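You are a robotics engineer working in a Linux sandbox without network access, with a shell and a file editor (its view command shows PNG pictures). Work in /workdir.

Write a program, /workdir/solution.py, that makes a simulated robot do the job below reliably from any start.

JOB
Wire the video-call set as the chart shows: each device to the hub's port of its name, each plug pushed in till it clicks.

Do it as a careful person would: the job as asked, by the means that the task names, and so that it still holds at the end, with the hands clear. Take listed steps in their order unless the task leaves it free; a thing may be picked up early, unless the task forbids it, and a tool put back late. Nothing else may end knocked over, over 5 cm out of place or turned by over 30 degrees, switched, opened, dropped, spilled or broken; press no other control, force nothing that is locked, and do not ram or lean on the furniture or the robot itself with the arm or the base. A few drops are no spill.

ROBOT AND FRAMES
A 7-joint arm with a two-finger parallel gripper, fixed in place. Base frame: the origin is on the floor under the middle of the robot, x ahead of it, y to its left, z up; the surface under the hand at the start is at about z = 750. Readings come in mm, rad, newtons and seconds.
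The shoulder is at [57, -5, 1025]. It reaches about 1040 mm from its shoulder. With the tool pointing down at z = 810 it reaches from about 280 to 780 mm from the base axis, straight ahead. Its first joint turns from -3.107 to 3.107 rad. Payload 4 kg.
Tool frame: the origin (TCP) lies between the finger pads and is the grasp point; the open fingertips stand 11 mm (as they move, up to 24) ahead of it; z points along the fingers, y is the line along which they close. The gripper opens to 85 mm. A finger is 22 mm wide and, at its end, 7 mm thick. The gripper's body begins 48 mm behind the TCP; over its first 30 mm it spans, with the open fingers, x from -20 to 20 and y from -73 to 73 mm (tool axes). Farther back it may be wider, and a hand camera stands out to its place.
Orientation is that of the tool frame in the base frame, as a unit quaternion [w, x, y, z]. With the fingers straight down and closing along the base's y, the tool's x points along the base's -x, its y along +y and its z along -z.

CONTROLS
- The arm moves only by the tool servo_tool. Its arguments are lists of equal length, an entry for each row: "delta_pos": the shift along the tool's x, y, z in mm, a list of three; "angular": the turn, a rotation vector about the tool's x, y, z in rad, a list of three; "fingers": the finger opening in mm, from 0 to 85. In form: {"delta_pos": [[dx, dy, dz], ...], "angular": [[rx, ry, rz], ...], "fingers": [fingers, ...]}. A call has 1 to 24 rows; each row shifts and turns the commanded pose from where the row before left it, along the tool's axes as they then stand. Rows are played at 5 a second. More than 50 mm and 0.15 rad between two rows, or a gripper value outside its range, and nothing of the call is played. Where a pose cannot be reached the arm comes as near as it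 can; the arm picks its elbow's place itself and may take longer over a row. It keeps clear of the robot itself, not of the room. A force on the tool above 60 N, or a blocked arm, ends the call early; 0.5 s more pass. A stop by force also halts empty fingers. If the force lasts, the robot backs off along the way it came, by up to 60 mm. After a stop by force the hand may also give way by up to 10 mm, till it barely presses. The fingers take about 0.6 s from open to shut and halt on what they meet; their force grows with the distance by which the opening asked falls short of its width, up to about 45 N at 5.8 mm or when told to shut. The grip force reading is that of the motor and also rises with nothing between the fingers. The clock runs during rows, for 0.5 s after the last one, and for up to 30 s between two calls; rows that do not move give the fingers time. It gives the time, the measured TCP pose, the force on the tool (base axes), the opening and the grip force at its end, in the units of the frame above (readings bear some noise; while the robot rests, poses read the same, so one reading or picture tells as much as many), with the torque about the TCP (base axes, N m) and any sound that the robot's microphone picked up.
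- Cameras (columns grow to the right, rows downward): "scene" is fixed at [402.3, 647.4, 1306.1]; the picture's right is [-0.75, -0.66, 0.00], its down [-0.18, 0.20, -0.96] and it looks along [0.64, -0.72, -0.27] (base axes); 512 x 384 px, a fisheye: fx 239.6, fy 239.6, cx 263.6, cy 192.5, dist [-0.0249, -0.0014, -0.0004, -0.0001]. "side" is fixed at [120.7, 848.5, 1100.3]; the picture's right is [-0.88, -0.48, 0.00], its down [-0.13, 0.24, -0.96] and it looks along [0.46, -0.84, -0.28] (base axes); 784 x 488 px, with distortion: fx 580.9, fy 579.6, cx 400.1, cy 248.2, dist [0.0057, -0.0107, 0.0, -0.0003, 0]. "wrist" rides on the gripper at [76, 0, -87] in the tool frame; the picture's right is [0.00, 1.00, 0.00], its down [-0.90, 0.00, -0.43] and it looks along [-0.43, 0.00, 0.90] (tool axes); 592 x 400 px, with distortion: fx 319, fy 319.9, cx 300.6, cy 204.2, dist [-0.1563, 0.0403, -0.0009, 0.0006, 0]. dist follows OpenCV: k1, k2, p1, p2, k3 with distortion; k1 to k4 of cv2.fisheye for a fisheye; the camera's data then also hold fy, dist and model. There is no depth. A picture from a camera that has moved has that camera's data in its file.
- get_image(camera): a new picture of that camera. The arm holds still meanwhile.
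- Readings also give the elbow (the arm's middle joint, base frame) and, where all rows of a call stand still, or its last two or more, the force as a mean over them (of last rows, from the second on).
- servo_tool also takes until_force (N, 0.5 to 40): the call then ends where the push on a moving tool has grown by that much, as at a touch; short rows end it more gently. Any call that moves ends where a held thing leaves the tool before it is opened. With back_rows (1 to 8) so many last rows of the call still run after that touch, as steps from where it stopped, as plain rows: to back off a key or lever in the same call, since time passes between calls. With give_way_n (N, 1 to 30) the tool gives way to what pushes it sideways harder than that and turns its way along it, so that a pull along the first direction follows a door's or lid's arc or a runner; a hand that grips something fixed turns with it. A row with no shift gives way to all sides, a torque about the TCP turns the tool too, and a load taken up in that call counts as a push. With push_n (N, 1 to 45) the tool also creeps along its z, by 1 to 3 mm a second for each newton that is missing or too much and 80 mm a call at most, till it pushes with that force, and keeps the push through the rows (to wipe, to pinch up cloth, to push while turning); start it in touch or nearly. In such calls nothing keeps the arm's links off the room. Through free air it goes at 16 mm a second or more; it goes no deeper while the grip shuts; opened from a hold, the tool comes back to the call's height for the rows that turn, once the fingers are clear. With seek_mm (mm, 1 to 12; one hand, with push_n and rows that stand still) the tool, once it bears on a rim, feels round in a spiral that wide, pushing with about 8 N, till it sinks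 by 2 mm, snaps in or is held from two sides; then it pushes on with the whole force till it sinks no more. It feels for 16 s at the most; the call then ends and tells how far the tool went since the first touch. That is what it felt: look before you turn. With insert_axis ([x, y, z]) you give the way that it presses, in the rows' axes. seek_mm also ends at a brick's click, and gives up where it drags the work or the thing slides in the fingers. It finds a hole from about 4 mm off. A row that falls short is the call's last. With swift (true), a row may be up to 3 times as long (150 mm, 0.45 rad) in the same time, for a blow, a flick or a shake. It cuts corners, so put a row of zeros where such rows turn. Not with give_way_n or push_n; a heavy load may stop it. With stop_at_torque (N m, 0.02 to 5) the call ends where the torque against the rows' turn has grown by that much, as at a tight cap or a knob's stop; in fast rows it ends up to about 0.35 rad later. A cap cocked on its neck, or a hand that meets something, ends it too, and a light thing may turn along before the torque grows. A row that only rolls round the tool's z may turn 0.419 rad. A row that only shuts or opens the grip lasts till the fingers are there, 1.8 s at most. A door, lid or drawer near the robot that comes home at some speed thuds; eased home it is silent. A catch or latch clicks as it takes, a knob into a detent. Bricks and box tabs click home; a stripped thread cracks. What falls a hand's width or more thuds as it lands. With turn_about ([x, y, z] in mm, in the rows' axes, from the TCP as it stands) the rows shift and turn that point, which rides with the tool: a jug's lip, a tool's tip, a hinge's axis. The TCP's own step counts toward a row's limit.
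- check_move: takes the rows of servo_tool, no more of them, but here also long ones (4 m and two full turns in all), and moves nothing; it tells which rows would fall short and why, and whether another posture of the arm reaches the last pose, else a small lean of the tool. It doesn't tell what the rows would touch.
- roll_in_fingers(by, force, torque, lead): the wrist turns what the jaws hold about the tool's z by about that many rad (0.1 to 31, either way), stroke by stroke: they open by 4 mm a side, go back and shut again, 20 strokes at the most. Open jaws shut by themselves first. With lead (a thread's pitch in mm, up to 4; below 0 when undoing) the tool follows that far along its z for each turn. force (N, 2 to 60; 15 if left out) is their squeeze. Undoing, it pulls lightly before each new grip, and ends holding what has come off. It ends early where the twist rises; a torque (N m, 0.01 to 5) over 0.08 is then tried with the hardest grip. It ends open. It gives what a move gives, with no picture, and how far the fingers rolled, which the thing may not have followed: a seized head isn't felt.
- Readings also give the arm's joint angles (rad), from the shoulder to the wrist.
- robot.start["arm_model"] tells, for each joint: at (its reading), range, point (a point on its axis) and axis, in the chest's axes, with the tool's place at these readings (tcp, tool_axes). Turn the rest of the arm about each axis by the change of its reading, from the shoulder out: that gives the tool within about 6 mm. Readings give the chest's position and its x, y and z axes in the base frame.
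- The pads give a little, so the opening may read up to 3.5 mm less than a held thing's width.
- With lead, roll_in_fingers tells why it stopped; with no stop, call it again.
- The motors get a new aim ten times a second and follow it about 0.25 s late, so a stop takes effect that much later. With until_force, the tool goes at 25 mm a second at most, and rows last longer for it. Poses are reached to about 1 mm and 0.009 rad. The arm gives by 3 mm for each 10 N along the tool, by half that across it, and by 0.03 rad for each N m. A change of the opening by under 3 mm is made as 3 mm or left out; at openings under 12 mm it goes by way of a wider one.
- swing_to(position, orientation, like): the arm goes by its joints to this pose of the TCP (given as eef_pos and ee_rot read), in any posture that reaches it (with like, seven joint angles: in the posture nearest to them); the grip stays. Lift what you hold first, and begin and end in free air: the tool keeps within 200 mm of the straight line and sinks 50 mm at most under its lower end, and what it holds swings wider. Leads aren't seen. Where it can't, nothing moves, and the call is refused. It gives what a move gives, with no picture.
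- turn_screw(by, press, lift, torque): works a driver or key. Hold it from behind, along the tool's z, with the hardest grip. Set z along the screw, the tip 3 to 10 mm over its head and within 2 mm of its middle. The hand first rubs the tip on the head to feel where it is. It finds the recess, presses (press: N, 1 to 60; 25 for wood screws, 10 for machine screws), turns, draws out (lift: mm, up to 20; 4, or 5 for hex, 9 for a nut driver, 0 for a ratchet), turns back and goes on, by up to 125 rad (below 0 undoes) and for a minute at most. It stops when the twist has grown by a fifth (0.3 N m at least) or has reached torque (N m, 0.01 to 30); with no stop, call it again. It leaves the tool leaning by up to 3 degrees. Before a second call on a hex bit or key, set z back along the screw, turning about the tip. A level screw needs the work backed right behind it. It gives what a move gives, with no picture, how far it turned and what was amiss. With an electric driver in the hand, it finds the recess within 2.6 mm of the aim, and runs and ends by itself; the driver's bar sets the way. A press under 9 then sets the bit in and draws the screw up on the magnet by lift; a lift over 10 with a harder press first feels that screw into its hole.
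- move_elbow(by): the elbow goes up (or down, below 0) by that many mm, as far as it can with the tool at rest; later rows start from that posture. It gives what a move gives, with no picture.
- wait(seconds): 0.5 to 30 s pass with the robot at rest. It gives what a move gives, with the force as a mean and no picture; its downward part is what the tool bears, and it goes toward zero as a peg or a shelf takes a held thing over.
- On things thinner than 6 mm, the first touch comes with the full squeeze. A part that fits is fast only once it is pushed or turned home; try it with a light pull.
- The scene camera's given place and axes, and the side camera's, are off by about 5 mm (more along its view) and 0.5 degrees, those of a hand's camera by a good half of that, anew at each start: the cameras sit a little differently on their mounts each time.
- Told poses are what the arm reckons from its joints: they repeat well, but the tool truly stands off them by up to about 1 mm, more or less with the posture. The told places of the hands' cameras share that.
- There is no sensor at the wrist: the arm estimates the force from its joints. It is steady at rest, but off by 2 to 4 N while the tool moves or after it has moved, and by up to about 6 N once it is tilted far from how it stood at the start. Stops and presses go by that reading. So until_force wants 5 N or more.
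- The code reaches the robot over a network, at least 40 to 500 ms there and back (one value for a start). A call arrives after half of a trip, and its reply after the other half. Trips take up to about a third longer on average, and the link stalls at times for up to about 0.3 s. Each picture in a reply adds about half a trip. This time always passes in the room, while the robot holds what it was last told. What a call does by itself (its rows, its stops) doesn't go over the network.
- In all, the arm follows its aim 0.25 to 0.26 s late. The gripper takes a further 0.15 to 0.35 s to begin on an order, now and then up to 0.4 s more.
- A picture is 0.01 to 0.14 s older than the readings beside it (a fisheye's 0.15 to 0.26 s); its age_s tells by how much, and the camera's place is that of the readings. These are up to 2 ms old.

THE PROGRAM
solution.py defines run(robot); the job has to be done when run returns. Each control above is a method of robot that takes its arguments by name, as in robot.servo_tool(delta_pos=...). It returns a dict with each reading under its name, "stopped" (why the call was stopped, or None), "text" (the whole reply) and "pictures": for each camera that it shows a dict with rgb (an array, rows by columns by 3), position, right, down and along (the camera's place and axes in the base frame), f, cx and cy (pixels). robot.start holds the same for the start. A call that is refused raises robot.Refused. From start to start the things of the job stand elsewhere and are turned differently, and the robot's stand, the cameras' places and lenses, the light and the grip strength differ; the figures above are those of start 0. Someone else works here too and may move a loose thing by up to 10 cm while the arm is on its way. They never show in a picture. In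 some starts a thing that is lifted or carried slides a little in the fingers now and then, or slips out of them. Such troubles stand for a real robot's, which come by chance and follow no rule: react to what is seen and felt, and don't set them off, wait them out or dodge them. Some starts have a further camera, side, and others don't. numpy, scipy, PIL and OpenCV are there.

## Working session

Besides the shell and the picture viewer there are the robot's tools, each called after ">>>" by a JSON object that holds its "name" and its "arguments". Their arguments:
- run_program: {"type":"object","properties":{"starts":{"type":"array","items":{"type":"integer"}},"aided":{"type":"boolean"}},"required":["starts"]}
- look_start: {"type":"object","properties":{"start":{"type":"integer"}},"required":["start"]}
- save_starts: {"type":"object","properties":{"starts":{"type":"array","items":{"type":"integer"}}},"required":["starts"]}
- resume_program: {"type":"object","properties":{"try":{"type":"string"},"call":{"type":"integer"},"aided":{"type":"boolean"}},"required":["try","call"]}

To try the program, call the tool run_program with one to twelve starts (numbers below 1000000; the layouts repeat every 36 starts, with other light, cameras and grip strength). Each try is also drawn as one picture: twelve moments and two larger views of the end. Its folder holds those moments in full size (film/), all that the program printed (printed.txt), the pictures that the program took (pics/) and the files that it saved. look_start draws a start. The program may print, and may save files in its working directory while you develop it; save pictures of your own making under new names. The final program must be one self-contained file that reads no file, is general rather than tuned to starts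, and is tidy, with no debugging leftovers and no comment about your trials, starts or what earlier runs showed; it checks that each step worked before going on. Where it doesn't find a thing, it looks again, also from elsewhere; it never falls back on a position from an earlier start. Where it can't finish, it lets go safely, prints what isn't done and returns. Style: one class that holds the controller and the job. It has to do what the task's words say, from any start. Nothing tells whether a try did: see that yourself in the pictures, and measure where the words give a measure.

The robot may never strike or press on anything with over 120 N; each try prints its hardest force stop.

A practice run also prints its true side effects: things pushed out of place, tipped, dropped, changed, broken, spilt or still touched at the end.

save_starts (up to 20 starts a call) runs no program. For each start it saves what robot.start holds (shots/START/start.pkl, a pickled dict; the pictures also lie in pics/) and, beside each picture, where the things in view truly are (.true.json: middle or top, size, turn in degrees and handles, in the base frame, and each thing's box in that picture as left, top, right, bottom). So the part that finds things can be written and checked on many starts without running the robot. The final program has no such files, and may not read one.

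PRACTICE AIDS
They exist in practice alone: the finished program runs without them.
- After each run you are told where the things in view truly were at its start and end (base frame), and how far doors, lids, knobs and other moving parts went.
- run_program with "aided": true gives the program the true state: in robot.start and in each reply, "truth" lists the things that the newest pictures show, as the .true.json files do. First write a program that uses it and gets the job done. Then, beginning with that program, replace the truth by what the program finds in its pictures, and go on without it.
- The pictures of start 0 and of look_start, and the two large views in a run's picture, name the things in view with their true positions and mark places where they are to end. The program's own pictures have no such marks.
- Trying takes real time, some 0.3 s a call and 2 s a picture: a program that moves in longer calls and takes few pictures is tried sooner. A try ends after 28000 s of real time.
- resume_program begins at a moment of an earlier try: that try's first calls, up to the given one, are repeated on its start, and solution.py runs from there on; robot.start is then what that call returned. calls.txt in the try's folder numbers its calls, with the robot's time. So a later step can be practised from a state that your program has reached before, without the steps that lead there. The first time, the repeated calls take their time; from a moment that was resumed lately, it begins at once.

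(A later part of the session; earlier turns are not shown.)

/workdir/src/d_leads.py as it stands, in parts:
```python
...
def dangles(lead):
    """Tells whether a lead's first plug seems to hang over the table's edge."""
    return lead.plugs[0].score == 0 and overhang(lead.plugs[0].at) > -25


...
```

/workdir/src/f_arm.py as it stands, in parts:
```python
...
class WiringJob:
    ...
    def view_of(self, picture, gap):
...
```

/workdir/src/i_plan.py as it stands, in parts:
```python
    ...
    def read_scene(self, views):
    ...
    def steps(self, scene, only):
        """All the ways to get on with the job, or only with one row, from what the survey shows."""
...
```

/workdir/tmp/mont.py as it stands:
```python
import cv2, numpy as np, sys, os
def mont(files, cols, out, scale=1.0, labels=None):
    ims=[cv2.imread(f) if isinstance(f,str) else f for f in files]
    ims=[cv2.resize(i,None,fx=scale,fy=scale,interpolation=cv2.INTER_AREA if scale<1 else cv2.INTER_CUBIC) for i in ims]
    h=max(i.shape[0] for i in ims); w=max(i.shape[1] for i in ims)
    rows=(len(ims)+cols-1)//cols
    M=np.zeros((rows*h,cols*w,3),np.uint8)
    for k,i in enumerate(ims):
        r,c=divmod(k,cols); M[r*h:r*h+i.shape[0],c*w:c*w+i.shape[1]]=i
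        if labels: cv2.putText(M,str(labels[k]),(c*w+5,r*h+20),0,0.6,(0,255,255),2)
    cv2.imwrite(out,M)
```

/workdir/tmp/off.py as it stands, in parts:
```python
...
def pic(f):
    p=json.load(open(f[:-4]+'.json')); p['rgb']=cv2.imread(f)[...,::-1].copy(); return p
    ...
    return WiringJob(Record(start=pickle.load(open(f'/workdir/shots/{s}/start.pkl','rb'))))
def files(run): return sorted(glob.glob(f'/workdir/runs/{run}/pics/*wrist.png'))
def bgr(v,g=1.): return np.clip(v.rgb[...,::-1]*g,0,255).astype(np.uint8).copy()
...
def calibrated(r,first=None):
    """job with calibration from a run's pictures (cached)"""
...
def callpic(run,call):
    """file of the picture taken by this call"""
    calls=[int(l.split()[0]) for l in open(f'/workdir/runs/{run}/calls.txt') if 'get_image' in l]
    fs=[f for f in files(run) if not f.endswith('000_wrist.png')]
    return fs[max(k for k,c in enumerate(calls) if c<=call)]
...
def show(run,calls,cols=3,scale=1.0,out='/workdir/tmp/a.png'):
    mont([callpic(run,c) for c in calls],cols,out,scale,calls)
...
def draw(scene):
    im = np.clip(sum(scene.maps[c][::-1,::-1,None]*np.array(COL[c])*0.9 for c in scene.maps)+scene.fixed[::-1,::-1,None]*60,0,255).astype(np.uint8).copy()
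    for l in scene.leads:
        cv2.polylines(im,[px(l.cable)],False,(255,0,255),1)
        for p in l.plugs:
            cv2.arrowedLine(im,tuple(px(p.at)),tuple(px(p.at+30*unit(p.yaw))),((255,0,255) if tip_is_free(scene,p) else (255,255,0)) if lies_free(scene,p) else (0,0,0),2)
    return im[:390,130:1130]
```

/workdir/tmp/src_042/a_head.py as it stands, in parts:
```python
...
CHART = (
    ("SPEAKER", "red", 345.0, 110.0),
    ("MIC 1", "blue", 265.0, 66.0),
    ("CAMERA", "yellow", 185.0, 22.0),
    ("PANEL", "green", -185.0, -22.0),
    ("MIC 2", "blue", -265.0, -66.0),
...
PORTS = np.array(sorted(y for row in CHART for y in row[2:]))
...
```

```bash
cd /workdir && ls runs | tail -14; ls runs/042_start48001 runs/042_start48001/film; cat runs/042_start48001/printed.txt | uniq -c | head -60; ls runs/042_start48001/pics | head -8; ls runs/042_start48001/pics | wc -l; sed -n 380,480p runs/042_start48001/calls.txt | cut -c1-200
```

```text
041_start30064
041_start31073
042_start40031
042_start41007
042_start42030
042_start43008
042_start44023
042_start45006
042_start46030
042_start47008
042_start48001
042_start49007
042_start50020
042_start51021
runs/042_start48001:
calls.txt
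film
film.png
pics
printed.txt
solution.py

runs/042_start48001/film:
00_0s.png
01_54s.png
02_113s.png
03_206s.png
04_336s.png
05_517s.png
06_799s.png
07_983s.png
08_1216s.png
09_1501s.png
10_1945s.png
11_2383s.png
      1 Looking again, since there is no good way to go on from this view.
      7 Looking again, since the green plug isn't gripped by its sides.
      8 Looking again, since there is no good way to go on from this view.
      1 Looking again, since the arm was held up on its way.
      5 Looking again, since there is no good way to go on from this view.
      1 Looking again, since the arm was held up on its way.
      5 Looking again, since there is no good way to go on from this view.
      1 Looking again, since the arm was held up on its way.
      5 Looking again, since there is no good way to go on from this view.
      1 Looking again, since the arm was held up on its way.
      1 Not done or not checked: SPEAKER, MIC 1, CAMERA, PANEL, MIC 2, POWER.
000_scene.json
000_scene.png
000_side.json
000_side.png
000_wrist.json
000_wrist.png
004_wrist.json
004_wrist.png
752
380 707.9 s servo_tool
381 713.4 s servo_tool
382 716.2 s servo_tool
383 716.2 s get_image
384 718.1 s swing_to
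385 720.1 s servo_tool
386 722.3 s servo_tool
387 722.4 s get_image
388 724.4 s servo_tool
389 724.4 s get_image
390 726.6 s servo_tool
391 726.6 s get_image
392 728.6 s servo_tool
393 728.7 s get_image
394 734.2 s servo_tool
395 734.2 s get_image
396 736.0 s servo_tool
397 737.1 s servo_tool
398 738.7 s servo_tool
399 744.6 s servo_tool
400 746.1 s servo_tool
401 747.5 s servo_tool
402 749.0 s servo_tool
403 750.4 s servo_tool
404 756.1 s servo_tool
405 758.4 s servo_tool
406 758.5 s get_image
407 760.5 s servo_tool
408 760.5 s get_image
409 763.7 s servo_tool
410 763.7 s get_image
411 766.0 s servo_tool
412 766.0 s get_image
413 771.3 s servo_tool
414 771.4 s get_image
415 773.1 s servo_tool
416 774.3 s servo_tool
417 775.8 s servo_tool
418 781.9 s servo_tool
419 783.4 s servo_tool
420 784.8 s servo_tool
421 786.3 s servo_tool
422 787.7 s servo_tool
423 793.4 s servo_tool
424 796.2 s swing_to
425 798.8 s servo_tool
426 798.8 s get_image
427 800.8 s servo_tool
428 800.9 s get_image
429 803.0 s servo_tool
430 803.1 s get_image
431 805.1 s servo_tool
432 805.1 s get_image
433 810.1 s servo_tool
434 810.1 s get_image
435 811.9 s servo_tool
436 813.0 s servo_tool
437 815.0 s servo_tool
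438 821.0 s servo_tool
439 822.5 s servo_tool
440 823.7 s servo_tool
441 825.2 s servo_tool
442 826.5 s servo_tool
443 832.2 s servo_tool
444 834.8 s servo_tool
445 834.8 s get_image
446 836.9 s servo_tool
447 836.9 s get_image
448 839.1 s servo_tool
449 839.1 s get_image
450 841.3 s servo_tool
451 841.4 s get_image
452 846.8 s servo_tool
453 846.8 s get_image
454 848.6 s servo_tool
455 849.8 s servo_tool
456 851.3 s servo_tool
457 857.4 s servo_tool
458 859.0 s servo_tool
459 860.4 s servo_tool
460 861.9 s servo_tool
461 863.2 s servo_tool
462 869.0 s servo_tool
463 871.5 s servo_tool
464 871.6 s get_image
465 873.6 s servo_tool
466 873.7 s get_image
467 875.7 s servo_tool
468 875.7 s get_image
469 877.9 s servo_tool
470 877.9 s get_image
471 883.2 s servo_tool
472 883.3 s get_image
473 885.1 s servo_tool
474 886.2 s servo_tool
475 888.2 s servo_tool
476 894.1 s servo_tool
477 895.6 s servo_tool
478 896.8 s servo_tool
479 898.3 s servo_tool
480 899.7 s servo_tool
```

```bash
cd /workdir/tmp && sed -i "s#^def files(run): return sorted(glob.glob(f'/workdir/runs/{run}/pics/\*wrist.png'))#def files(run): return sorted(glob.glob(f'/workdir/runs/{run}/pics/*wrist.png'),key=lambda f:int(f.split('/')[-1].split('_')[0]))#" off.py && python3 -c "
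from off import *
r='042_start48001'
print(callpic(r,395))
show(r,[383,387,389,391,393,395,414,434,453],cols=3,scale=0.9)
"; sed -n 480,690p ../runs/042_start48001/calls.txt | awk '{printf "%s:%s ", $1, substr($4,1,3)}'
```

```text
/workdir/runs/042_start48001/pics/443_wrist.png
480:ser 481:ser 482:ser 483:get 484:ser 485:get 486:ser 487:get 488:ser 489:get 490:ser 491:get 492:ser 493:ser 494:ser 495:ser 496:ser 497:ser 498:ser 499:ser 500:ser 501:ser 502:get 503:ser 504:get 505:ser 506:get 507:ser 508:get 509:swi 510:ser 511:get 512:ser 513:ser 514:ser 515:ser 516:ser 517:ser 518:ser 519:ser 520:ser 521:ser 522:get 523:ser 524:get 525:ser 526:get 527:ser 528:get 529:ser 530:get 531:ser 532:ser 533:ser 534:ser 535:ser 536:ser 537:ser 538:ser 539:ser 540:ser 541:get 542:ser 543:get 544:ser 545:get 546:ser 547:get 548:ser 549:get 550:ser 551:ser 552:ser 553:ser 554:ser 555:ser 556:ser 557:ser 558:ser 559:swi 560:ser 561:get 562:ser 563:get 564:ser 565:get 566:ser 567:get 568:ser 569:get 570:ser 571:ser 572:ser 573:ser 574:ser 575:ser 576:ser 577:ser 578:ser 579:ser 580:get 581:ser 582:get 583:ser 584:get 585:ser 586:get 587:swi 588:ser 589:get 590:ser 591:ser 592:ser 593:ser 594:ser 595:ser 596:ser 597:ser 598:ser 599:ser 600:get 601:ser 602:get 603:ser 604:get 605:ser 606:get 607:ser 608:get 609:ser 610:ser 611:ser 612:ser 613:ser 614:ser 615:ser 616:ser 617:ser 618:ser 619:get 620:ser 621:get 622:ser 623:get 624:ser 625:get 626:ser 627:get 628:ser 629:ser 630:ser 631:ser 632:ser 633:ser 634:ser 635:ser 636:ser 637:ser 638:get 639:ser 640:get 641:ser 642:get 643:ser 644:get 645:ser 646:get 647:ser 648:ser 649:ser 650:ser 651:ser 652:ser 653:ser 654:ser 655:ser 656:ser 657:get 658:ser 659:get 660:ser 661:get 662:ser 663:get 664:ser 665:get 666:ser 667:ser 668:ser 669:ser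 670:ser 671:ser 672:ser 673:ser 674:ser 675:swi 676:ser 677:get 678:ser 679:get 680:ser 681:get 682:ser 683:get 684:ser 685:get 686:ser 687:get 688:ser 689:ser 690:ser 
```

View /workdir/tmp/a.png

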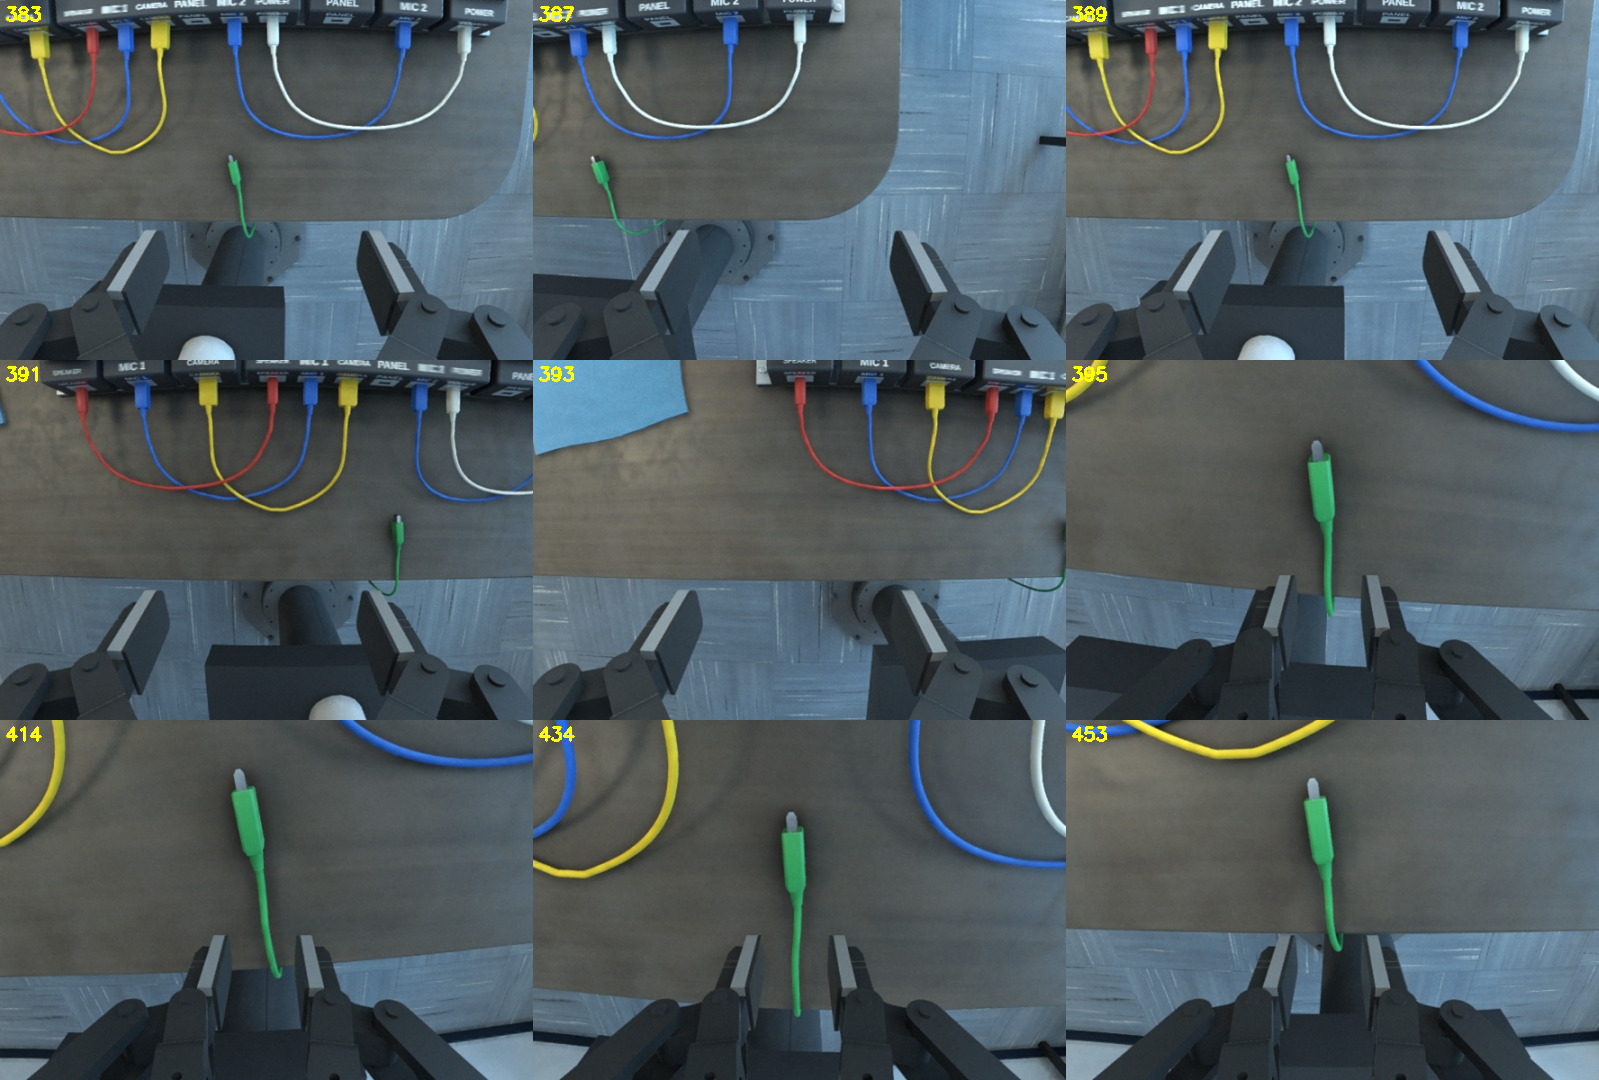

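```bash
cd /workdir/tmp && python3 -c "
from off import *
r='042_start48001'
calls=[int(l.split()[0]) for l in open(f'/workdir/runs/{r}/calls.txt') if 'get_image' in l]
print(calls)
show(r,[491,511,530,549,570,589,608,627,646,665,677,681],cols=4,scale=0.66)
"; sed -n 1,390p ../runs/042_start48001/calls.txt | awk '{printf "%s:%s ", $1, substr($4,1,2)}' | sed 's/[0-9]*:se //g'
```

```text
[3, 5, 7, 9, 11, 13, 15, 17, 19, 22, 24, 26, 28, 31, 33, 38, 49, 52, 55, 57, 62, 73, 76, 78, 80, 82, 84, 96, 98, 100, 105, 115, 118, 120, 122, 127, 137, 140, 142, 144, 146, 148, 159, 161, 163, 168, 180, 184, 186, 188, 193, 202, 205, 207, 209, 211, 213, 224, 227, 229, 234, 245, 248, 251, 253, 258, 268, 272, 274, 276, 278, 280, 292, 294, 296, 301, 311, 314, 316, 327, 329, 331, 336, 346, 349, 351, 353, 355, 357, 369, 372, 383, 387, 389, 391, 393, 395, 406, 408, 410, 412, 414, 426, 428, 430, 432, 434, 445, 447, 449, 451, 453, 464, 466, 468, 470, 472, 483, 485, 487, 489, 491, 502, 504, 506, 508, 511, 522, 524, 526, 528, 530, 541, 543, 545, 547, 549, 561, 563, 565, 567, 569, 580, 582, 584, 586, 589, 600, 602, 604, 606, 608, 619, 621, 623, 625, 627, 638, 640, 642, 644, 646, 657, 659, 661, 663, 665, 677, 679, 681, 683, 685, 687, 696, 698, 700, 702, 704, 715, 717, 719, 721, 725, 736, 738, 740, 742, 744, 746, 755, 757, 759, 761, 763, 765, 775, 777, 779, 781, 783, 785, 795, 797, 799, 801, 803, 805, 815, 817, 819, 821, 823, 834, 836, 838, 840, 842, 854, 856, 858, 860, 862, 873, 875, 877, 879, 881, 892, 894, 896, 898, 901, 903, 912, 914, 916, 918, 921, 932, 934, 936, 938, 940, 951, 953, 955, 957, 959, 970, 972, 974, 976, 979, 990, 992, 994, 996, 998, 1009, 1011, 1013, 1015, 1018, 1029, 1031, 1033, 1035, 1037, 1039, 1048, 1050, 1052, 1054, 1057, 1059, 1061, 1063, 1066, 1068, 1070, 1072, 1076, 1078, 1080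, 1082, 1086, 1088, 1090, 1092, 1095, 1097, 1099, 1101, 1104, 1106, 1108, 1110, 1113, 1115, 1117, 1119, 1123, 1125, 1127, 1132, 1134, 1136, 1138, 1142, 1144, 1146, 1148, 1151, 1153, 1155, 1157, 1160, 1162, 1164, 1166, 1169, 1171, 1173, 1175, 1179, 1181, 1183, 1188, 1190, 1192, 1194, 1198, 1200, 1202, 1204, 1207, 1209, 1211, 1213, 1216, 1218, 1220, 1222, 1225, 1227, 1229, 1231, 1235, 1237, 1239, 1244, 1246, 1248, 1250, 1254, 1256, 1258, 1260, 1263, 1265, 1267, 1269, 1272, 1274, 1276, 1278, 1281, 1283, 1285, 1287, 1291, 1293, 1295]
1:sw 3:ge 5:ge 7:ge 9:ge 11:ge 13:ge 15:ge 17:ge 19:ge 22:ge 24:ge 26:ge 28:ge 29:sw 31:ge 33:ge 38:ge 49:ge 52:ge 53:sw 55:ge 57:ge 62:ge 73:ge 76:ge 78:ge 80:ge 82:ge 84:ge 94:sw 96:ge 98:ge 100:ge 105:ge 115:ge 118:ge 120:ge 122:ge 127:ge 137:ge 140:ge 142:ge 144:ge 146:ge 148:ge 159:ge 161:ge 163:ge 168:ge 180:ge 182:sw 184:ge 186:ge 188:ge 193:ge 202:ge 205:ge 207:ge 209:ge 211:ge 213:ge 224:ge 225:sw 227:ge 229:ge 234:ge 245:ge 248:ge 249:sw 251:ge 253:ge 258:ge 268:ge 270:sw 272:ge 274:ge 276:ge 278:ge 280:ge 290:sw 292:ge 294:ge 296:ge 301:ge 311:ge 314:ge 316:ge 327:ge 329:ge 331:ge 336:ge 346:ge 349:ge 351:ge 353:ge 355:ge 357:ge 367:sw 369:ge 370:sw 372:ge 383:ge 384:sw 387:ge 389:ge 
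```

View /workdir/tmp/a.png

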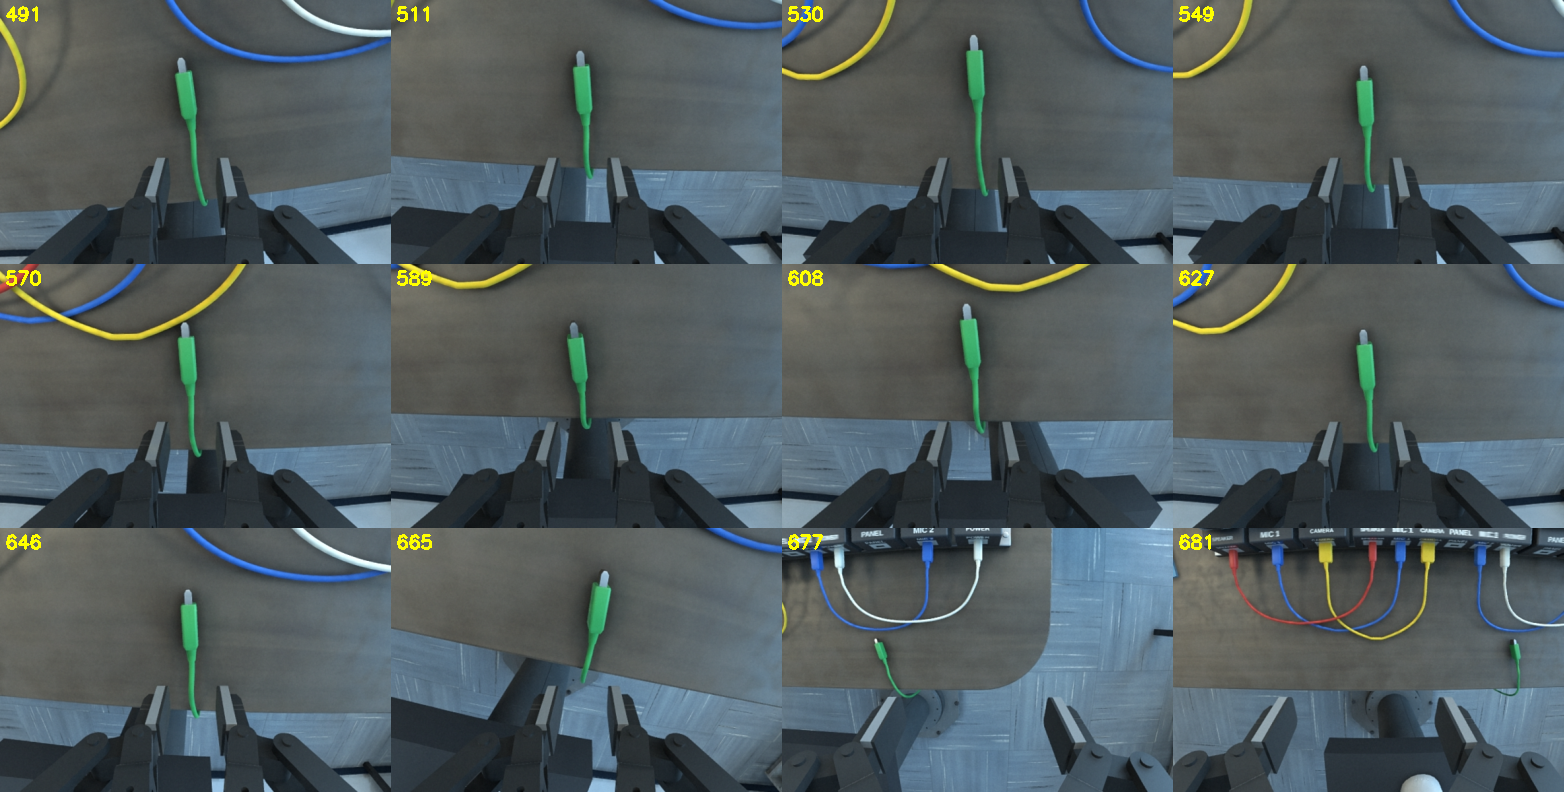

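```bash
cd /workdir/tmp && python3 -c "
from off import *
r='042_start48001'
show(r,[24,349,351,357,369,372,383,1009,1011,1018,1031,1037,1039,1048,1050,1052],cols=4,scale=0.66)
"; sed -n '346,386p;1026,1052p' ../runs/042_start48001/calls.txt | tr '\n' ';'
```

```text
346 617.0 s get_image;347 619.6 s servo_tool;348 621.7 s servo_tool;349 621.8 s get_image;350 623.8 s servo_tool;351 623.8 s get_image;352 625.8 s servo_tool;353 625.9 s get_image;354 628.0 s servo_tool;355 628.1 s get_image;356 633.9 s servo_tool;357 633.9 s get_image;358 635.6 s servo_tool;359 636.8 s servo_tool;360 638.4 s servo_tool;361 649.5 s servo_tool;362 652.0 s servo_tool;363 656.4 s servo_tool;364 657.9 s servo_tool;365 659.3 s servo_tool;366 664.8 s servo_tool;367 670.6 s swing_to;368 672.1 s servo_tool;369 672.2 s get_image;370 674.0 s swing_to;371 679.4 s servo_tool;372 679.4 s get_image;373 681.4 s servo_tool;374 682.5 s servo_tool;375 684.1 s servo_tool;376 697.0 s servo_tool;377 700.6 s servo_tool;378 705.0 s servo_tool;379 706.5 s servo_tool;380 707.9 s servo_tool;381 713.4 s servo_tool;382 716.2 s servo_tool;383 716.2 s get_image;384 718.1 s swing_to;385 720.1 s servo_tool;386 722.3 s servo_tool;1026 1959.0 s servo_tool;1027 1964.7 s servo_tool;1028 1966.5 s servo_tool;1029 1966.5 s get_image;1030 1968.5 s servo_tool;1031 1968.6 s get_image;1032 1970.7 s servo_tool;1033 1970.8 s get_image;1034 1972.8 s servo_tool;1035 1972.8 s get_image;1036 1979.6 s servo_tool;1037 1979.6 s get_image;1038 1981.9 s servo_tool;1039 1982.0 s get_image;1040 1983.7 s servo_tool;1041 1985.2 s servo_tool;1042 1990.4 s servo_tool;1043 1991.8 s servo_tool;1044 1992.9 s servo_tool;1045 1993.9 s servo_tool;1046 1999.3 s servo_tool;1047 2001.7 s servo_tool;1048 2001.8 s get_image;1049 2003.8 s servo_tool;1050 2003.8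 s get_image;1051 2005.8 s servo_tool;1052 2005.9 s get_image;
```

View /workdir/tmp/a.png

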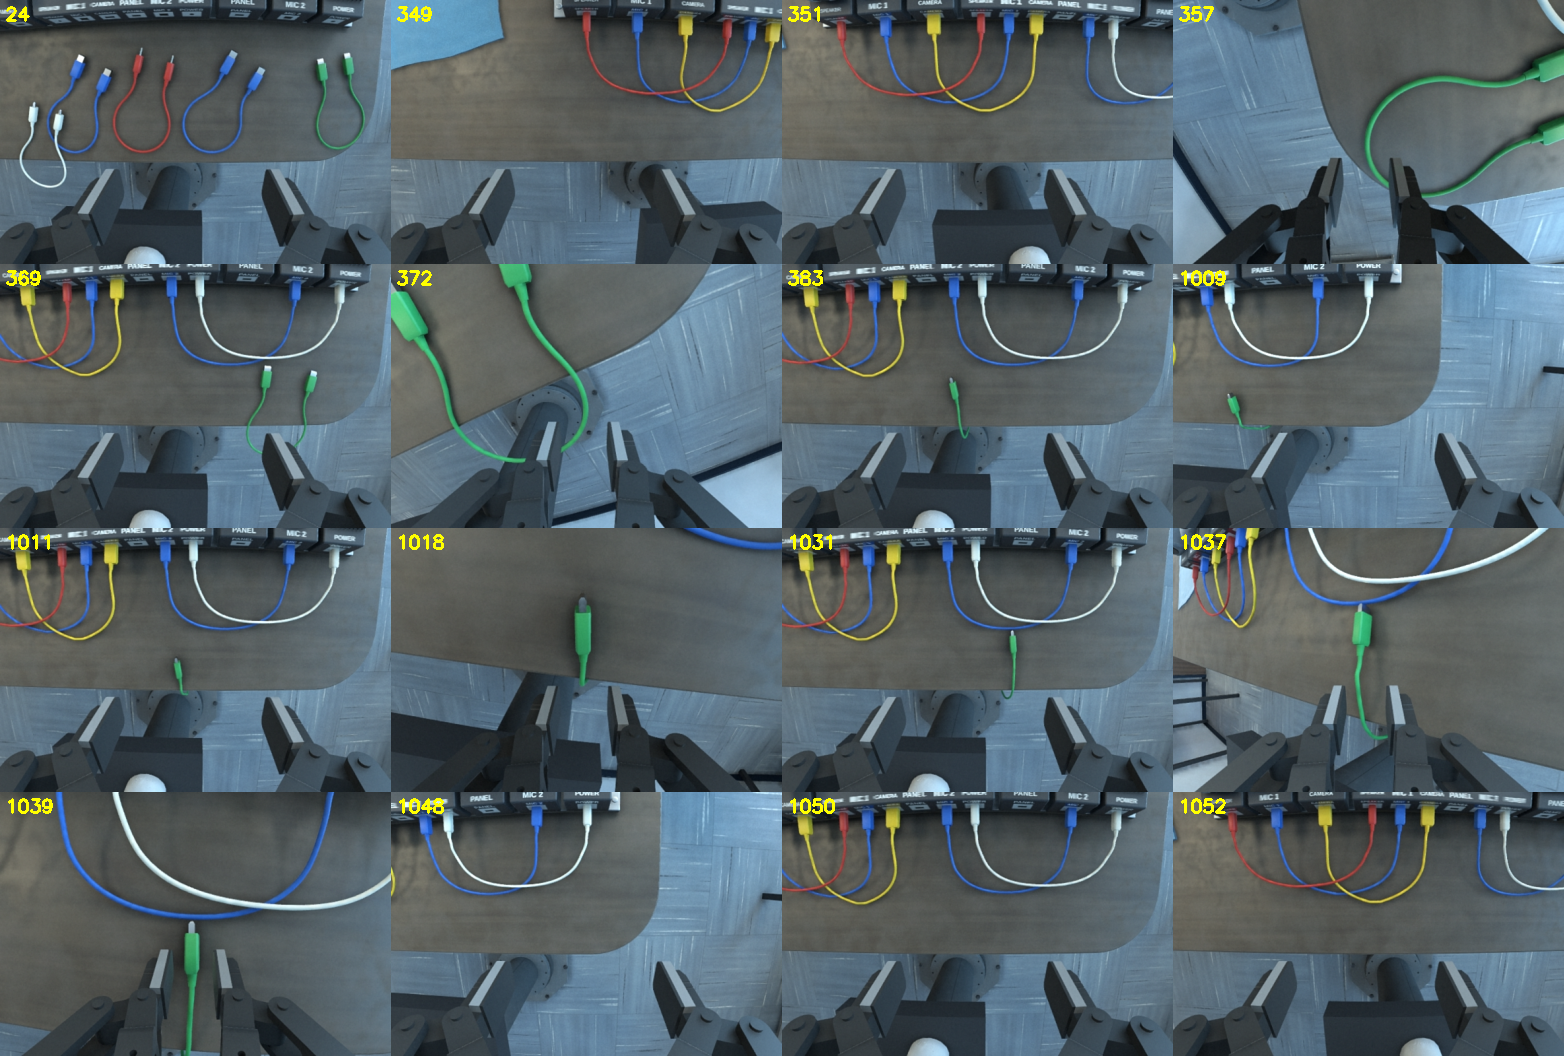

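```bash
cd /workdir && cat src/d_leads.py
```

```text
# ----------------------------------------------------------------------------- seeing the leads
def hues(rgb):
    """How much of each lead's colour there is, with the table as grey 1 and a plug near 1."""
    r, g, b = np.moveaxis(rgb, -1, 0)
    raw = dict(red=r - np.maximum(g, b), green=g - np.maximum(r, b), blue=b - np.maximum(r, g),
               yellow=np.minimum(r, g) - b, white=rgb.min(-1))
    return {colour: raw[colour] / kind.vivid for colour, kind in KINDS.items()}


def table_colour(view, rail):
    grid = np.stack(np.meshgrid(np.arange(-240.0, -15, 5), np.arange(-400.0, 400, 5), [-PORT_HEIGHT]), -1)
    pixels = project(view, carry(rail, grid.reshape(-1, 3)))
    pixels = pixels[sample(view.free, pixels, 0) > 0.99].astype(int)
    shown = view.rgb[pixels[:, 1], pixels[:, 0]] if len(pixels) > 50 else view.rgb.reshape(-1, 3)
    return np.median(shown, 0) + 1


def overhang(points):
    """How far places of the top view lie beyond the table's edge."""
    beyond = np.array([EDGE, END]) + ROUNDING - points
    return np.linalg.norm(np.maximum(beyond, 0), axis=-1) - ROUNDING


def sag(points):
    """How far a cable hangs below the table's top at these places."""
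    return 0.003 * np.clip(overhang(points), 0, 120) ** 2


def top_view(views, rail, masked=True):
    """Maps of each colour on the table, every place taken from the view that sees it best."""
    grid = carry(rail, np.dstack([PLAN, 4 - PORT_HEIGHT - sag(PLAN)]))
    maps = {colour: np.zeros(grid.shape[:2], np.float32) for colour in KINDS}
    nearest = np.full(grid.shape[:2], np.inf)
    for view in views:
        pixels = project(view, grid).astype(np.float32)
        rgb = cv2.remap(view.rgb, pixels, None, cv2.INTER_LINEAR, borderMode=cv2.BORDER_REPLICATE)
        seen = cv2.remap(np.maximum(view.free, not masked), pixels, None, cv2.INTER_NEAREST) > 0
        far = np.where(seen, np.abs(grid[..., 1] - view.pose[1, 3]), np.inf)
        level = table_colour(view, rail)
        found, ground = hues(rgb / level), hues(cv2.medianBlur(rgb.astype(np.uint8), 51) / level)
        for colour in KINDS:
            rise = np.clip(found[colour] - np.maximum(ground[colour], 0), 0, 1)
            maps[colour] = np.where(far < nearest, rise, maps[colour]).astype(np.float32)
        nearest = np.minimum(nearest, far)
    return maps, np.isfinite(nearest)


def read(image, points, outside=0.0):
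    """A top view's values at points of the rail's frame."""
    places = np.moveaxis(np.asarray(points)[..., :2] - [PLAN_X[0], PLAN_Y[0]], -1, 0)
    values = ndimage.map_coordinates(image, places.reshape(2, -1), order=1, cval=outside)
    return values.reshape(places.shape[1:])


def unit(angle):
    return np.stack([np.cos(angle), np.sin(angle)], -1)


def patch(xs, ys):
    return np.stack(np.meshgrid(xs, ys), -1).reshape(-1, 2)


def placed(points, at, yaw):
    """Points of a flat frame at each of the places and yaws."""
    yaw = np.asarray(yaw)[..., None]
    return (np.asarray(at)[..., None, :] + points[:, :1] * unit(yaw)
            + points[:, 1:] * unit(yaw + np.pi / 2))


def match_plug(image, kind, at):
    """The place and yaw near a point where a plug fits best, flat or on its edge, and how well."""
    matches = [match_outline(image, kind.length / 2, kind.width / 2, at)]
    if kind.width > kind.height + 4:
        at, yaw, score = match_outline(image, kind.length / 2, kind.height / 2, at)
        matches.append((at, yaw, 0.75 * score))
    return max(matches, key=lambda match: match[2])


def match_outline(image, x, y, at):
    """The best match near a point for a body of this half length and half width, with a cable."""
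    parts = ((1.0, patch(np.linspace(2 - x, x - 2, 7), [1.5 - y, 0, y - 1.5])),
             (-0.5, patch(np.linspace(2 - x, x - 2, 5), [-y - 3, y + 3])),
             (-0.2, patch([x + 2.5, -x - 3.5], [-y, y])),
             (0.4, patch(-x - np.array([4.0, 9, 14, 19]), [0])),
             (-0.2, patch(x + np.array([3.0, 13, 17]), [0])))
    points = np.concatenate([part for _, part in parts])
    weights = np.concatenate([np.full(len(part), share / len(part)) for share, part in parts])
    best = np.r_[at, 0.0]
    for shifts, turns in ((np.arange(-8, 9, 2), np.arange(36) * np.pi / 18),
                          (np.arange(-2, 2.1, 0.5), np.linspace(-0.15, 0.15, 11))):
        guesses = best + np.stack(np.meshgrid(shifts, shifts, turns), -1).reshape(-1, 3)
        scores = read(image, placed(points, guesses[:, :2], guesses[:, 2])) @ weights
        best = guesses[np.argmax(scores)]
    fill = read(image, placed(parts[0][1], best[:2], best[2])).mean()
    return best[:2], float(wrapped(best[2])), float(min(scores.max(), 1.3 * fill))


def find_plugs(maps):
    """All plugs that lie in the top view."""
    plugs = []
    for colour, kind in KINDS.items():
        thick = cv2.GaussianBlur(cv2.erode(maps[colour], np.ones((5, 5))), (0, 0), 2.5)
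        peaks = (thick > 0.35) & (thick == cv2.dilate(thick, np.ones((13, 13))))
        seeds = sorted(np.argwhere(peaks), key=lambda cell: -thick[tuple(cell)])[:14]
        found = [match_plug(maps[colour], kind, cell + [PLAN_X[0], PLAN_Y[0]]) for cell in seeds]
        for at, yaw, score in sorted(found, key=lambda match: -match[2]):
            taken = [point for plug in plugs for point in
                     (plug.at, plug.at + unit(plug.yaw) * (20 if colour != plug.colour else 8),
                      plug.at - 8 * unit(plug.yaw))]
            if score > 0.6 and all(np.linalg.norm(at - point) > 11 for point in taken):
                plugs.append(Record(colour=colour, kind=kind, at=at, yaw=yaw, score=score))
    return plugs


def rear(plug):
    return plug.at - unit(plug.yaw) * (plug.kind.length / 2 + RELIEF)


def trace(maps, plug, goals, step=5.0):
    """Follows a plug's cable. Gives its course and which of the goal points it ends at, if any."""
    own = cv2.GaussianBlur(maps[plug.colour], (0, 0), 1.0)
    cover = np.max([maps[colour] for colour in KINDS if colour != plug.colour], 0)
    gains = np.maximum(np.minimum(own, 0.3) + 0.5 * own, 0.4 * np.minimum(cover, 0.5)) - 0.25
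    turns = np.linspace(-0.48, 0.48, 17)
    paths, yaw, bend, score = rear(plug)[None, None], np.array([plug.yaw + np.pi]), np.zeros(1), np.zeros(1)
    best, ended = (-np.inf, paths[0]), (0.0, None, None)
    for count in range(1, int((CABLE + 50) / step)):
        parent, turn = np.repeat(np.arange(len(yaw)), len(turns)), np.tile(turns, len(yaw))
        yaw = yaw[parent] + turn
        at = paths[parent, -1] + step * unit(yaw)
        score = score[parent] + read(gains, at, -0.25) - 2 * turn ** 2 - 2 * (turn - bend[parent]) ** 2
        order = np.argsort(-score)
        keys = np.round(at[order] / 2) @ [1, 1e3] + 1e6 * np.round(yaw[order] / 0.2)
        keep = order[np.sort(np.unique(keys, return_index=True)[1])[:600]]
        near = np.abs(at[keep, None] - at[keep]).max(-1) < 9
        keep = keep[np.tril(near).sum(1) <= 50][:150]
        paths = np.concatenate([paths[parent[keep]], at[keep, None]], 1)
        yaw, bend, score = yaw[keep], turn[keep], score[keep]
        if score[0] > best[0]:
            best = (score[0], paths[0])
        for index, goal in enumerate(goals if count * step > CABLE - 60 else ()):
            off = np.linalg.norm(paths[:, -1] - goal, axis=1)
            rating = np.where(off < 6, score / count - 0.01 * off, 0)
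            if rating.max() > max(ended[0], 0.08):
                ended = (rating.max(), paths[np.argmax(rating)], index)
    return ended[1:] if ended[2] is not None else (best[1], None)


def lies_over(maps, upper, lower):
    """Above zero where the first lead lies on the second, below zero where it lies under it."""
    def dense(path):
        return ndimage.zoom(path, (5, 1), order=1)

    def shown(lead, path, near):
        values = read(maps[lead.colour], path)
        return np.mean(np.minimum(values[near] / np.median(values), 1))

    a, b = dense(upper.course), dense(lower.course)
    apart = np.linalg.norm(a[:, None] - b, axis=2)
    if apart.min() > 2:
        return 0.0
    return shown(upper, a, apart.min(1) <= 2) - shown(lower, b, apart.min(0) <= 2)


def outline_course(plugs, cable):
    """A lead's course from tip to tip."""
    ends = [plug.at + np.arange(plug.kind.length / 2 + plug.kind.tip, -22, -5)[:, None] * unit(plug.yaw)
            for plug in plugs]
    return np.concatenate([ends[0], cable] + [end[::-1] for end in ends[1:]])


def cells(points):
    return np.round(np.asarray(points) - [PLAN_X[0], PLAN_Y[0]])[..., ::-1].astype(np.int32)


def strangers(scene, colour):
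    """Where the top view shows something other than a lead of that colour."""
    return np.max([scene.fixed] + [scene.maps[other] for other in KINDS if other != colour], 0)


def room_round(scene, lead):
    """How far each place of the table is from all but this lead."""
    own = np.zeros(scene.fixed.shape, np.uint8)
    cv2.polylines(own, [cells(lead.course)], False, 1, 9)
    for plug in lead.plugs:
        span = plug.at + np.outer([-12, 12 + plug.kind.tip], unit(plug.yaw))
        cv2.polylines(own, [cells(span)], False, 1, int(plug.kind.width + 8))
    taken = np.max([scene.fixed] + [image * (1 - own * (colour in (lead.colour, "white")))
                                    for colour, image in scene.maps.items()], 0) > 0.3
    taken[overhang(PLAN) > -4] = False
    return cv2.distanceTransform(np.uint8(~taken & scene.seen), cv2.DIST_L2, 5)


def cells_over(image, plug, xs, ys):
    """How many cells of a patch of the plug's frame the image fills."""
    return int((read(image, placed(patch(xs, ys), plug.at, plug.yaw)) > 0.4).sum())


def lies_free(scene, plug):
    """Tells whether nothing lies over a plug's body or where the fingers would close on it."""
    half, side = plug.kind.length / 2, plug.kind.width / 2
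    others = strangers(scene, plug.colour)
    anything = np.maximum(others, scene.maps[plug.colour])
    bodies = cv2.morphologyEx(anything, cv2.MORPH_OPEN, np.ones((7, 7)))
    hits = cells_over(others, plug, np.arange(-half - 5, half - 3), np.arange(-side - 3, side + 4))
    for way in (-1, 1):
        hits += cells_over(anything, plug, np.arange(-half - 3, 4), way * np.arange(side + 4, side + 13))
        hits += cells_over(bodies, plug, np.arange(-half - 8, 9), way * np.arange(side + 6, side + 18))
    return plug.score > 0 and hits < 8


def tip_is_free(scene, plug):
    """Tells whether a plug can be lifted straight up without raising another lead."""
    half, side = plug.kind.length / 2, plug.kind.width / 2
    others = np.max([scene.fixed] + [image for colour, image in scene.maps.items()
                                     if colour not in (plug.colour, "white")], 0)
    front = np.arange(half - 3, half + plug.kind.tip + 3)
    return (cells_over(others, plug, front, np.arange(-side - 3, side + 4))
            + cells_over(scene.maps["white"], plug, front, [-side - 4, -side - 3, side + 3, side + 4])) < 4


def cable_frame(cable, index):
    """The place and the direction of a cable at one of its points."""
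    dx, dy = cable[min(index + 2, len(cable) - 1)] - cable[max(index - 2, 0)]
    return cable[index], np.arctan2(dy, dx)


def can_pinch(scene, lead, index):
    """Tells whether the cable lies at this point, with nothing else where the fingers would close."""
    at, along = cable_frame(lead.cable, index)
    if overhang(at) > 100 or (lead.anchor is not None and len(lead.cable) - index < 20):
        return False
    across = np.arange(-15.0, 16)
    own = read(scene.maps[lead.colour], placed(patch(np.arange(-10.0, 11), across), at, along))
    own = own.reshape(len(across), -1)
    zone = patch(np.arange(-11.0, 12), across[8:-8]) if scene.lenient else patch(np.arange(-13.0, 14), across)
    others = read(strangers(scene, lead.colour), placed(zone, at, along))
    hits = (others > 0.4).sum() + (own[np.abs(across) > 6] > 0.4).sum()
    return hits < 6 and own[np.abs(across) < 3].max(0).mean() > 0.25


def make_lead(plugs, cable, rows, anchor=None):
    """A lead: its loose plugs, its cable, the chart's rows that it can serve, and its port, if any."""
    return Record(colour=plugs[0].colour, plugs=plugs, cable=cable, rows=rows, anchor=anchor,
                  course=outline_course(plugs, cable))


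def count_loose(leads):
    return sum(lead.anchor is None for lead in leads)


def follow(maps, colour, at, yaw):
    """The course of a cable from one of its points on."""
    kind = KINDS[colour]
    start = at - unit(yaw) * (kind.length / 2 + RELIEF)
    return trace(maps, Record(colour=colour, kind=kind, at=start, yaw=yaw + np.pi), [])[0]


def end_plug(colour, path):
    """The plug that has to lie where a cable's course begins, though its outline doesn't show."""
    at, along = cable_frame(path, 3)
    return Record(colour=colour, kind=KINDS[colour], at=at, yaw=float(wrapped(along + np.pi)), score=0.0)


def hidden_plug(maps, colour, socket):
    """The plug and the cable of a lead that is followed from its port, or None."""
    path = follow(maps, colour, socket, np.pi)[::-1]
    return (end_plug(colour, path), path[8:]) if len(path) >= 30 else None


def hidden_lead(maps, colour, known):
    """The plugs and the cable of a lead of which only the cable shows, apart from known courses."""
    rest = maps[colour] * (overhang(PLAN) < -6)
    for course in known:
        cv2.polylines(rest, [cells(course)], False, 0.0, 25)
    rest = cv2.GaussianBlur(rest, (0, 0), 1.5)
    at = PLAN[np.unravel_index(np.argmax(cv2.blur(rest, (25, 25)) * np.minimum(rest, 0.3)), rest.shape)]
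    yaws = np.arange(0, np.pi, 0.1)
    yaw = yaws[np.argmax(read(rest, placed(patch(np.arange(-12.0, 13), [0]), at, yaws)).sum(1))]
    path = np.concatenate([follow(maps, colour, at, yaw)[:0:-1], follow(maps, colour, at, yaw + np.pi)])
    if not 45 < len(path) < 95 or np.mean(read(rest, path) > 0.15) < 0.6:
        return None
    return [end_plug(colour, path), end_plug(colour, path[::-1])], path[8:-8]


def dangles(lead):
    """Tells whether a lead's first plug seems to hang over the table's edge."""
    return lead.plugs[0].score == 0 and overhang(lead.plugs[0].at) > -25


def touches(one, other):
    return np.linalg.norm(one.course[:, None] - other.course, axis=2).min() < 4


def lies_badly(lead, leads):
    """Tells whether a lead would be hard to get at once another is wired over it."""
    return (any(touches(lead, other) for other in leads if other is not lead)
            or any(abs(plug.yaw) > 1.3 for plug in lead.plugs) or lead.cable[len(lead.cable) // 2, 0] > -150)


def crowding(room, kind, spots, yaw):
    """A cost for laying a plug at each of the spots, by how near other things are."""
    free = read(room, placed(patch([-20.0, -8, 4, 16, 26], [0]), spots, yaw)).min(-1)
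    off_limits = (spots[:, 0] > -60) | (overhang(spots) > -45)
    return (np.clip(kind.width / 2 + 26 - free, 0, 24) / 10) ** 2 + 9 * off_limits


def first_plug_strain(other, port, other_port):
    """A cost for plugging one end in while the other lies there: it shouldn't be dragged or crossed."""
    side = (other[..., 1] - port) * np.sign(other_port - port)
    apart = np.hypot(side, other[..., 0] + 60)
    return np.maximum(apart - 170, 0) / 40 + np.maximum(55 - side, 0) / 12 + np.abs(side - 90) / 400


def carry_stations(at, facing, plugs, covered, spot, yaw, longer):
    """Places, yaws and heights for the pinched middle of a lead, and how many lead up to its pause.

    The lead is stood up over its plugs, or drawn out the way it lies where a wired one covers it,
    carried with the plugs hanging, and laid down backwards so that they point ahead."""
    hang = HANG + longer
    x, y = (at[0], at[1] if abs(facing) > 0.9 else plugs[1]) if covered else plugs
    top = np.array([np.clip(x, -185, -115), y])
    stations = [(at, facing, 0.0)]
    stations += [(top + (at - top) * np.cos(turn), facing, (hang - 25) * np.sin(turn))
                 for turn in (0.15, 0.5, 0.85, 1.2, np.pi / 2)]
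    end = spot + (18 + longer) * unit(yaw)
    stations += [(top, facing, hang + 40), ((min(end[0], -140), end[1]), yaw, hang + 40),
                 (end, yaw, hang + 30)]
    pause = len(stations)
    stations += [(end - (155 + longer) * np.cos(turn) * unit(yaw), yaw, (hang - 27) * np.sin(turn))
                 for turn in (np.pi / 2, 1.3, 1.0, 0.7, 0.4, 0.06)]
    return stations, pause
```

```bash
cd /workdir/tmp && cat > e48.py <<'E'
from off import *
r='042_start48001'
j=calibrated(r)
j.calibrated=True
j.home=set(PORTS)-{-22.,-185.}
def sc(calls):
    return j.read_scene([j.view_of(pic(callpic(r,c)),85) for c in calls])
ims=[]
for calls,row in (((349,351,353,355),None),((369,),CHART[3]),((387,389,391,393),None),((1009,1011,1013,1015),None)):
    s=sc(calls)
    for l in s.leads: print('dangles',dangles(l),len(l.cable))
    st=sorted(j.steps(s,row),key=lambda s:s.cost)
    for x in st[:6]:
        a=x.take.args
        print('   ',round(x.cost,1),x.name, (a[1],a[4].round()) if x.name in('carry','tug','drag') else '')
    ims.append(draw(s))
cv2.imwrite('a.png',np.vstack([np.hstack(ims[:2]),np.hstack(ims[2:])])[:,:])
E
python3 e48.py
```

```text
calib [3.965, -1.1397, -2.4475, -0.0046, 0.0006, 0.0014] 0.12 0.06 [561.5, -0.4, 785.5]
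scene [('green', [([-67.0, -402.0], 0.2, 1.2), ([-82.0, -348.0], 0.3, 1.1)], 67, ['PANEL'], None)]
dangles False 67
    9.5 carry (37, array([-175., -278.]))
    14.1 draw 
    14.5 tug (3, array([-220., -300.]))
    14.8 tug (3, array([-220., -300.]))
    17.0 drag (2, array([-200., -400.]))
    22.2 plug 
scene [('green', [([-164.0, -232.0], -0.1, 1.2), ([-171.0, -320.0], -0.2, 1.1)], 49, ['PANEL'], None)]
dangles False 49
    6.0 carry (30, array([-175.,  -90.]))
    9.9 plug 
scene [('green', [([-184.0, -60.0], 0.2, 0.9)], 15, ['PANEL'], None)]
dangles False 15
    14.1 tug (3, array([-200.,  -50.]))
    17.1 drag (2, array([-200., -160.]))
scene [('green', [([-214.0, -82.0], 0.1, 0.9)], 5, ['PANEL'], None)]
dangles False 5
    17.0 drag (2, array([-200.,    0.]))
```

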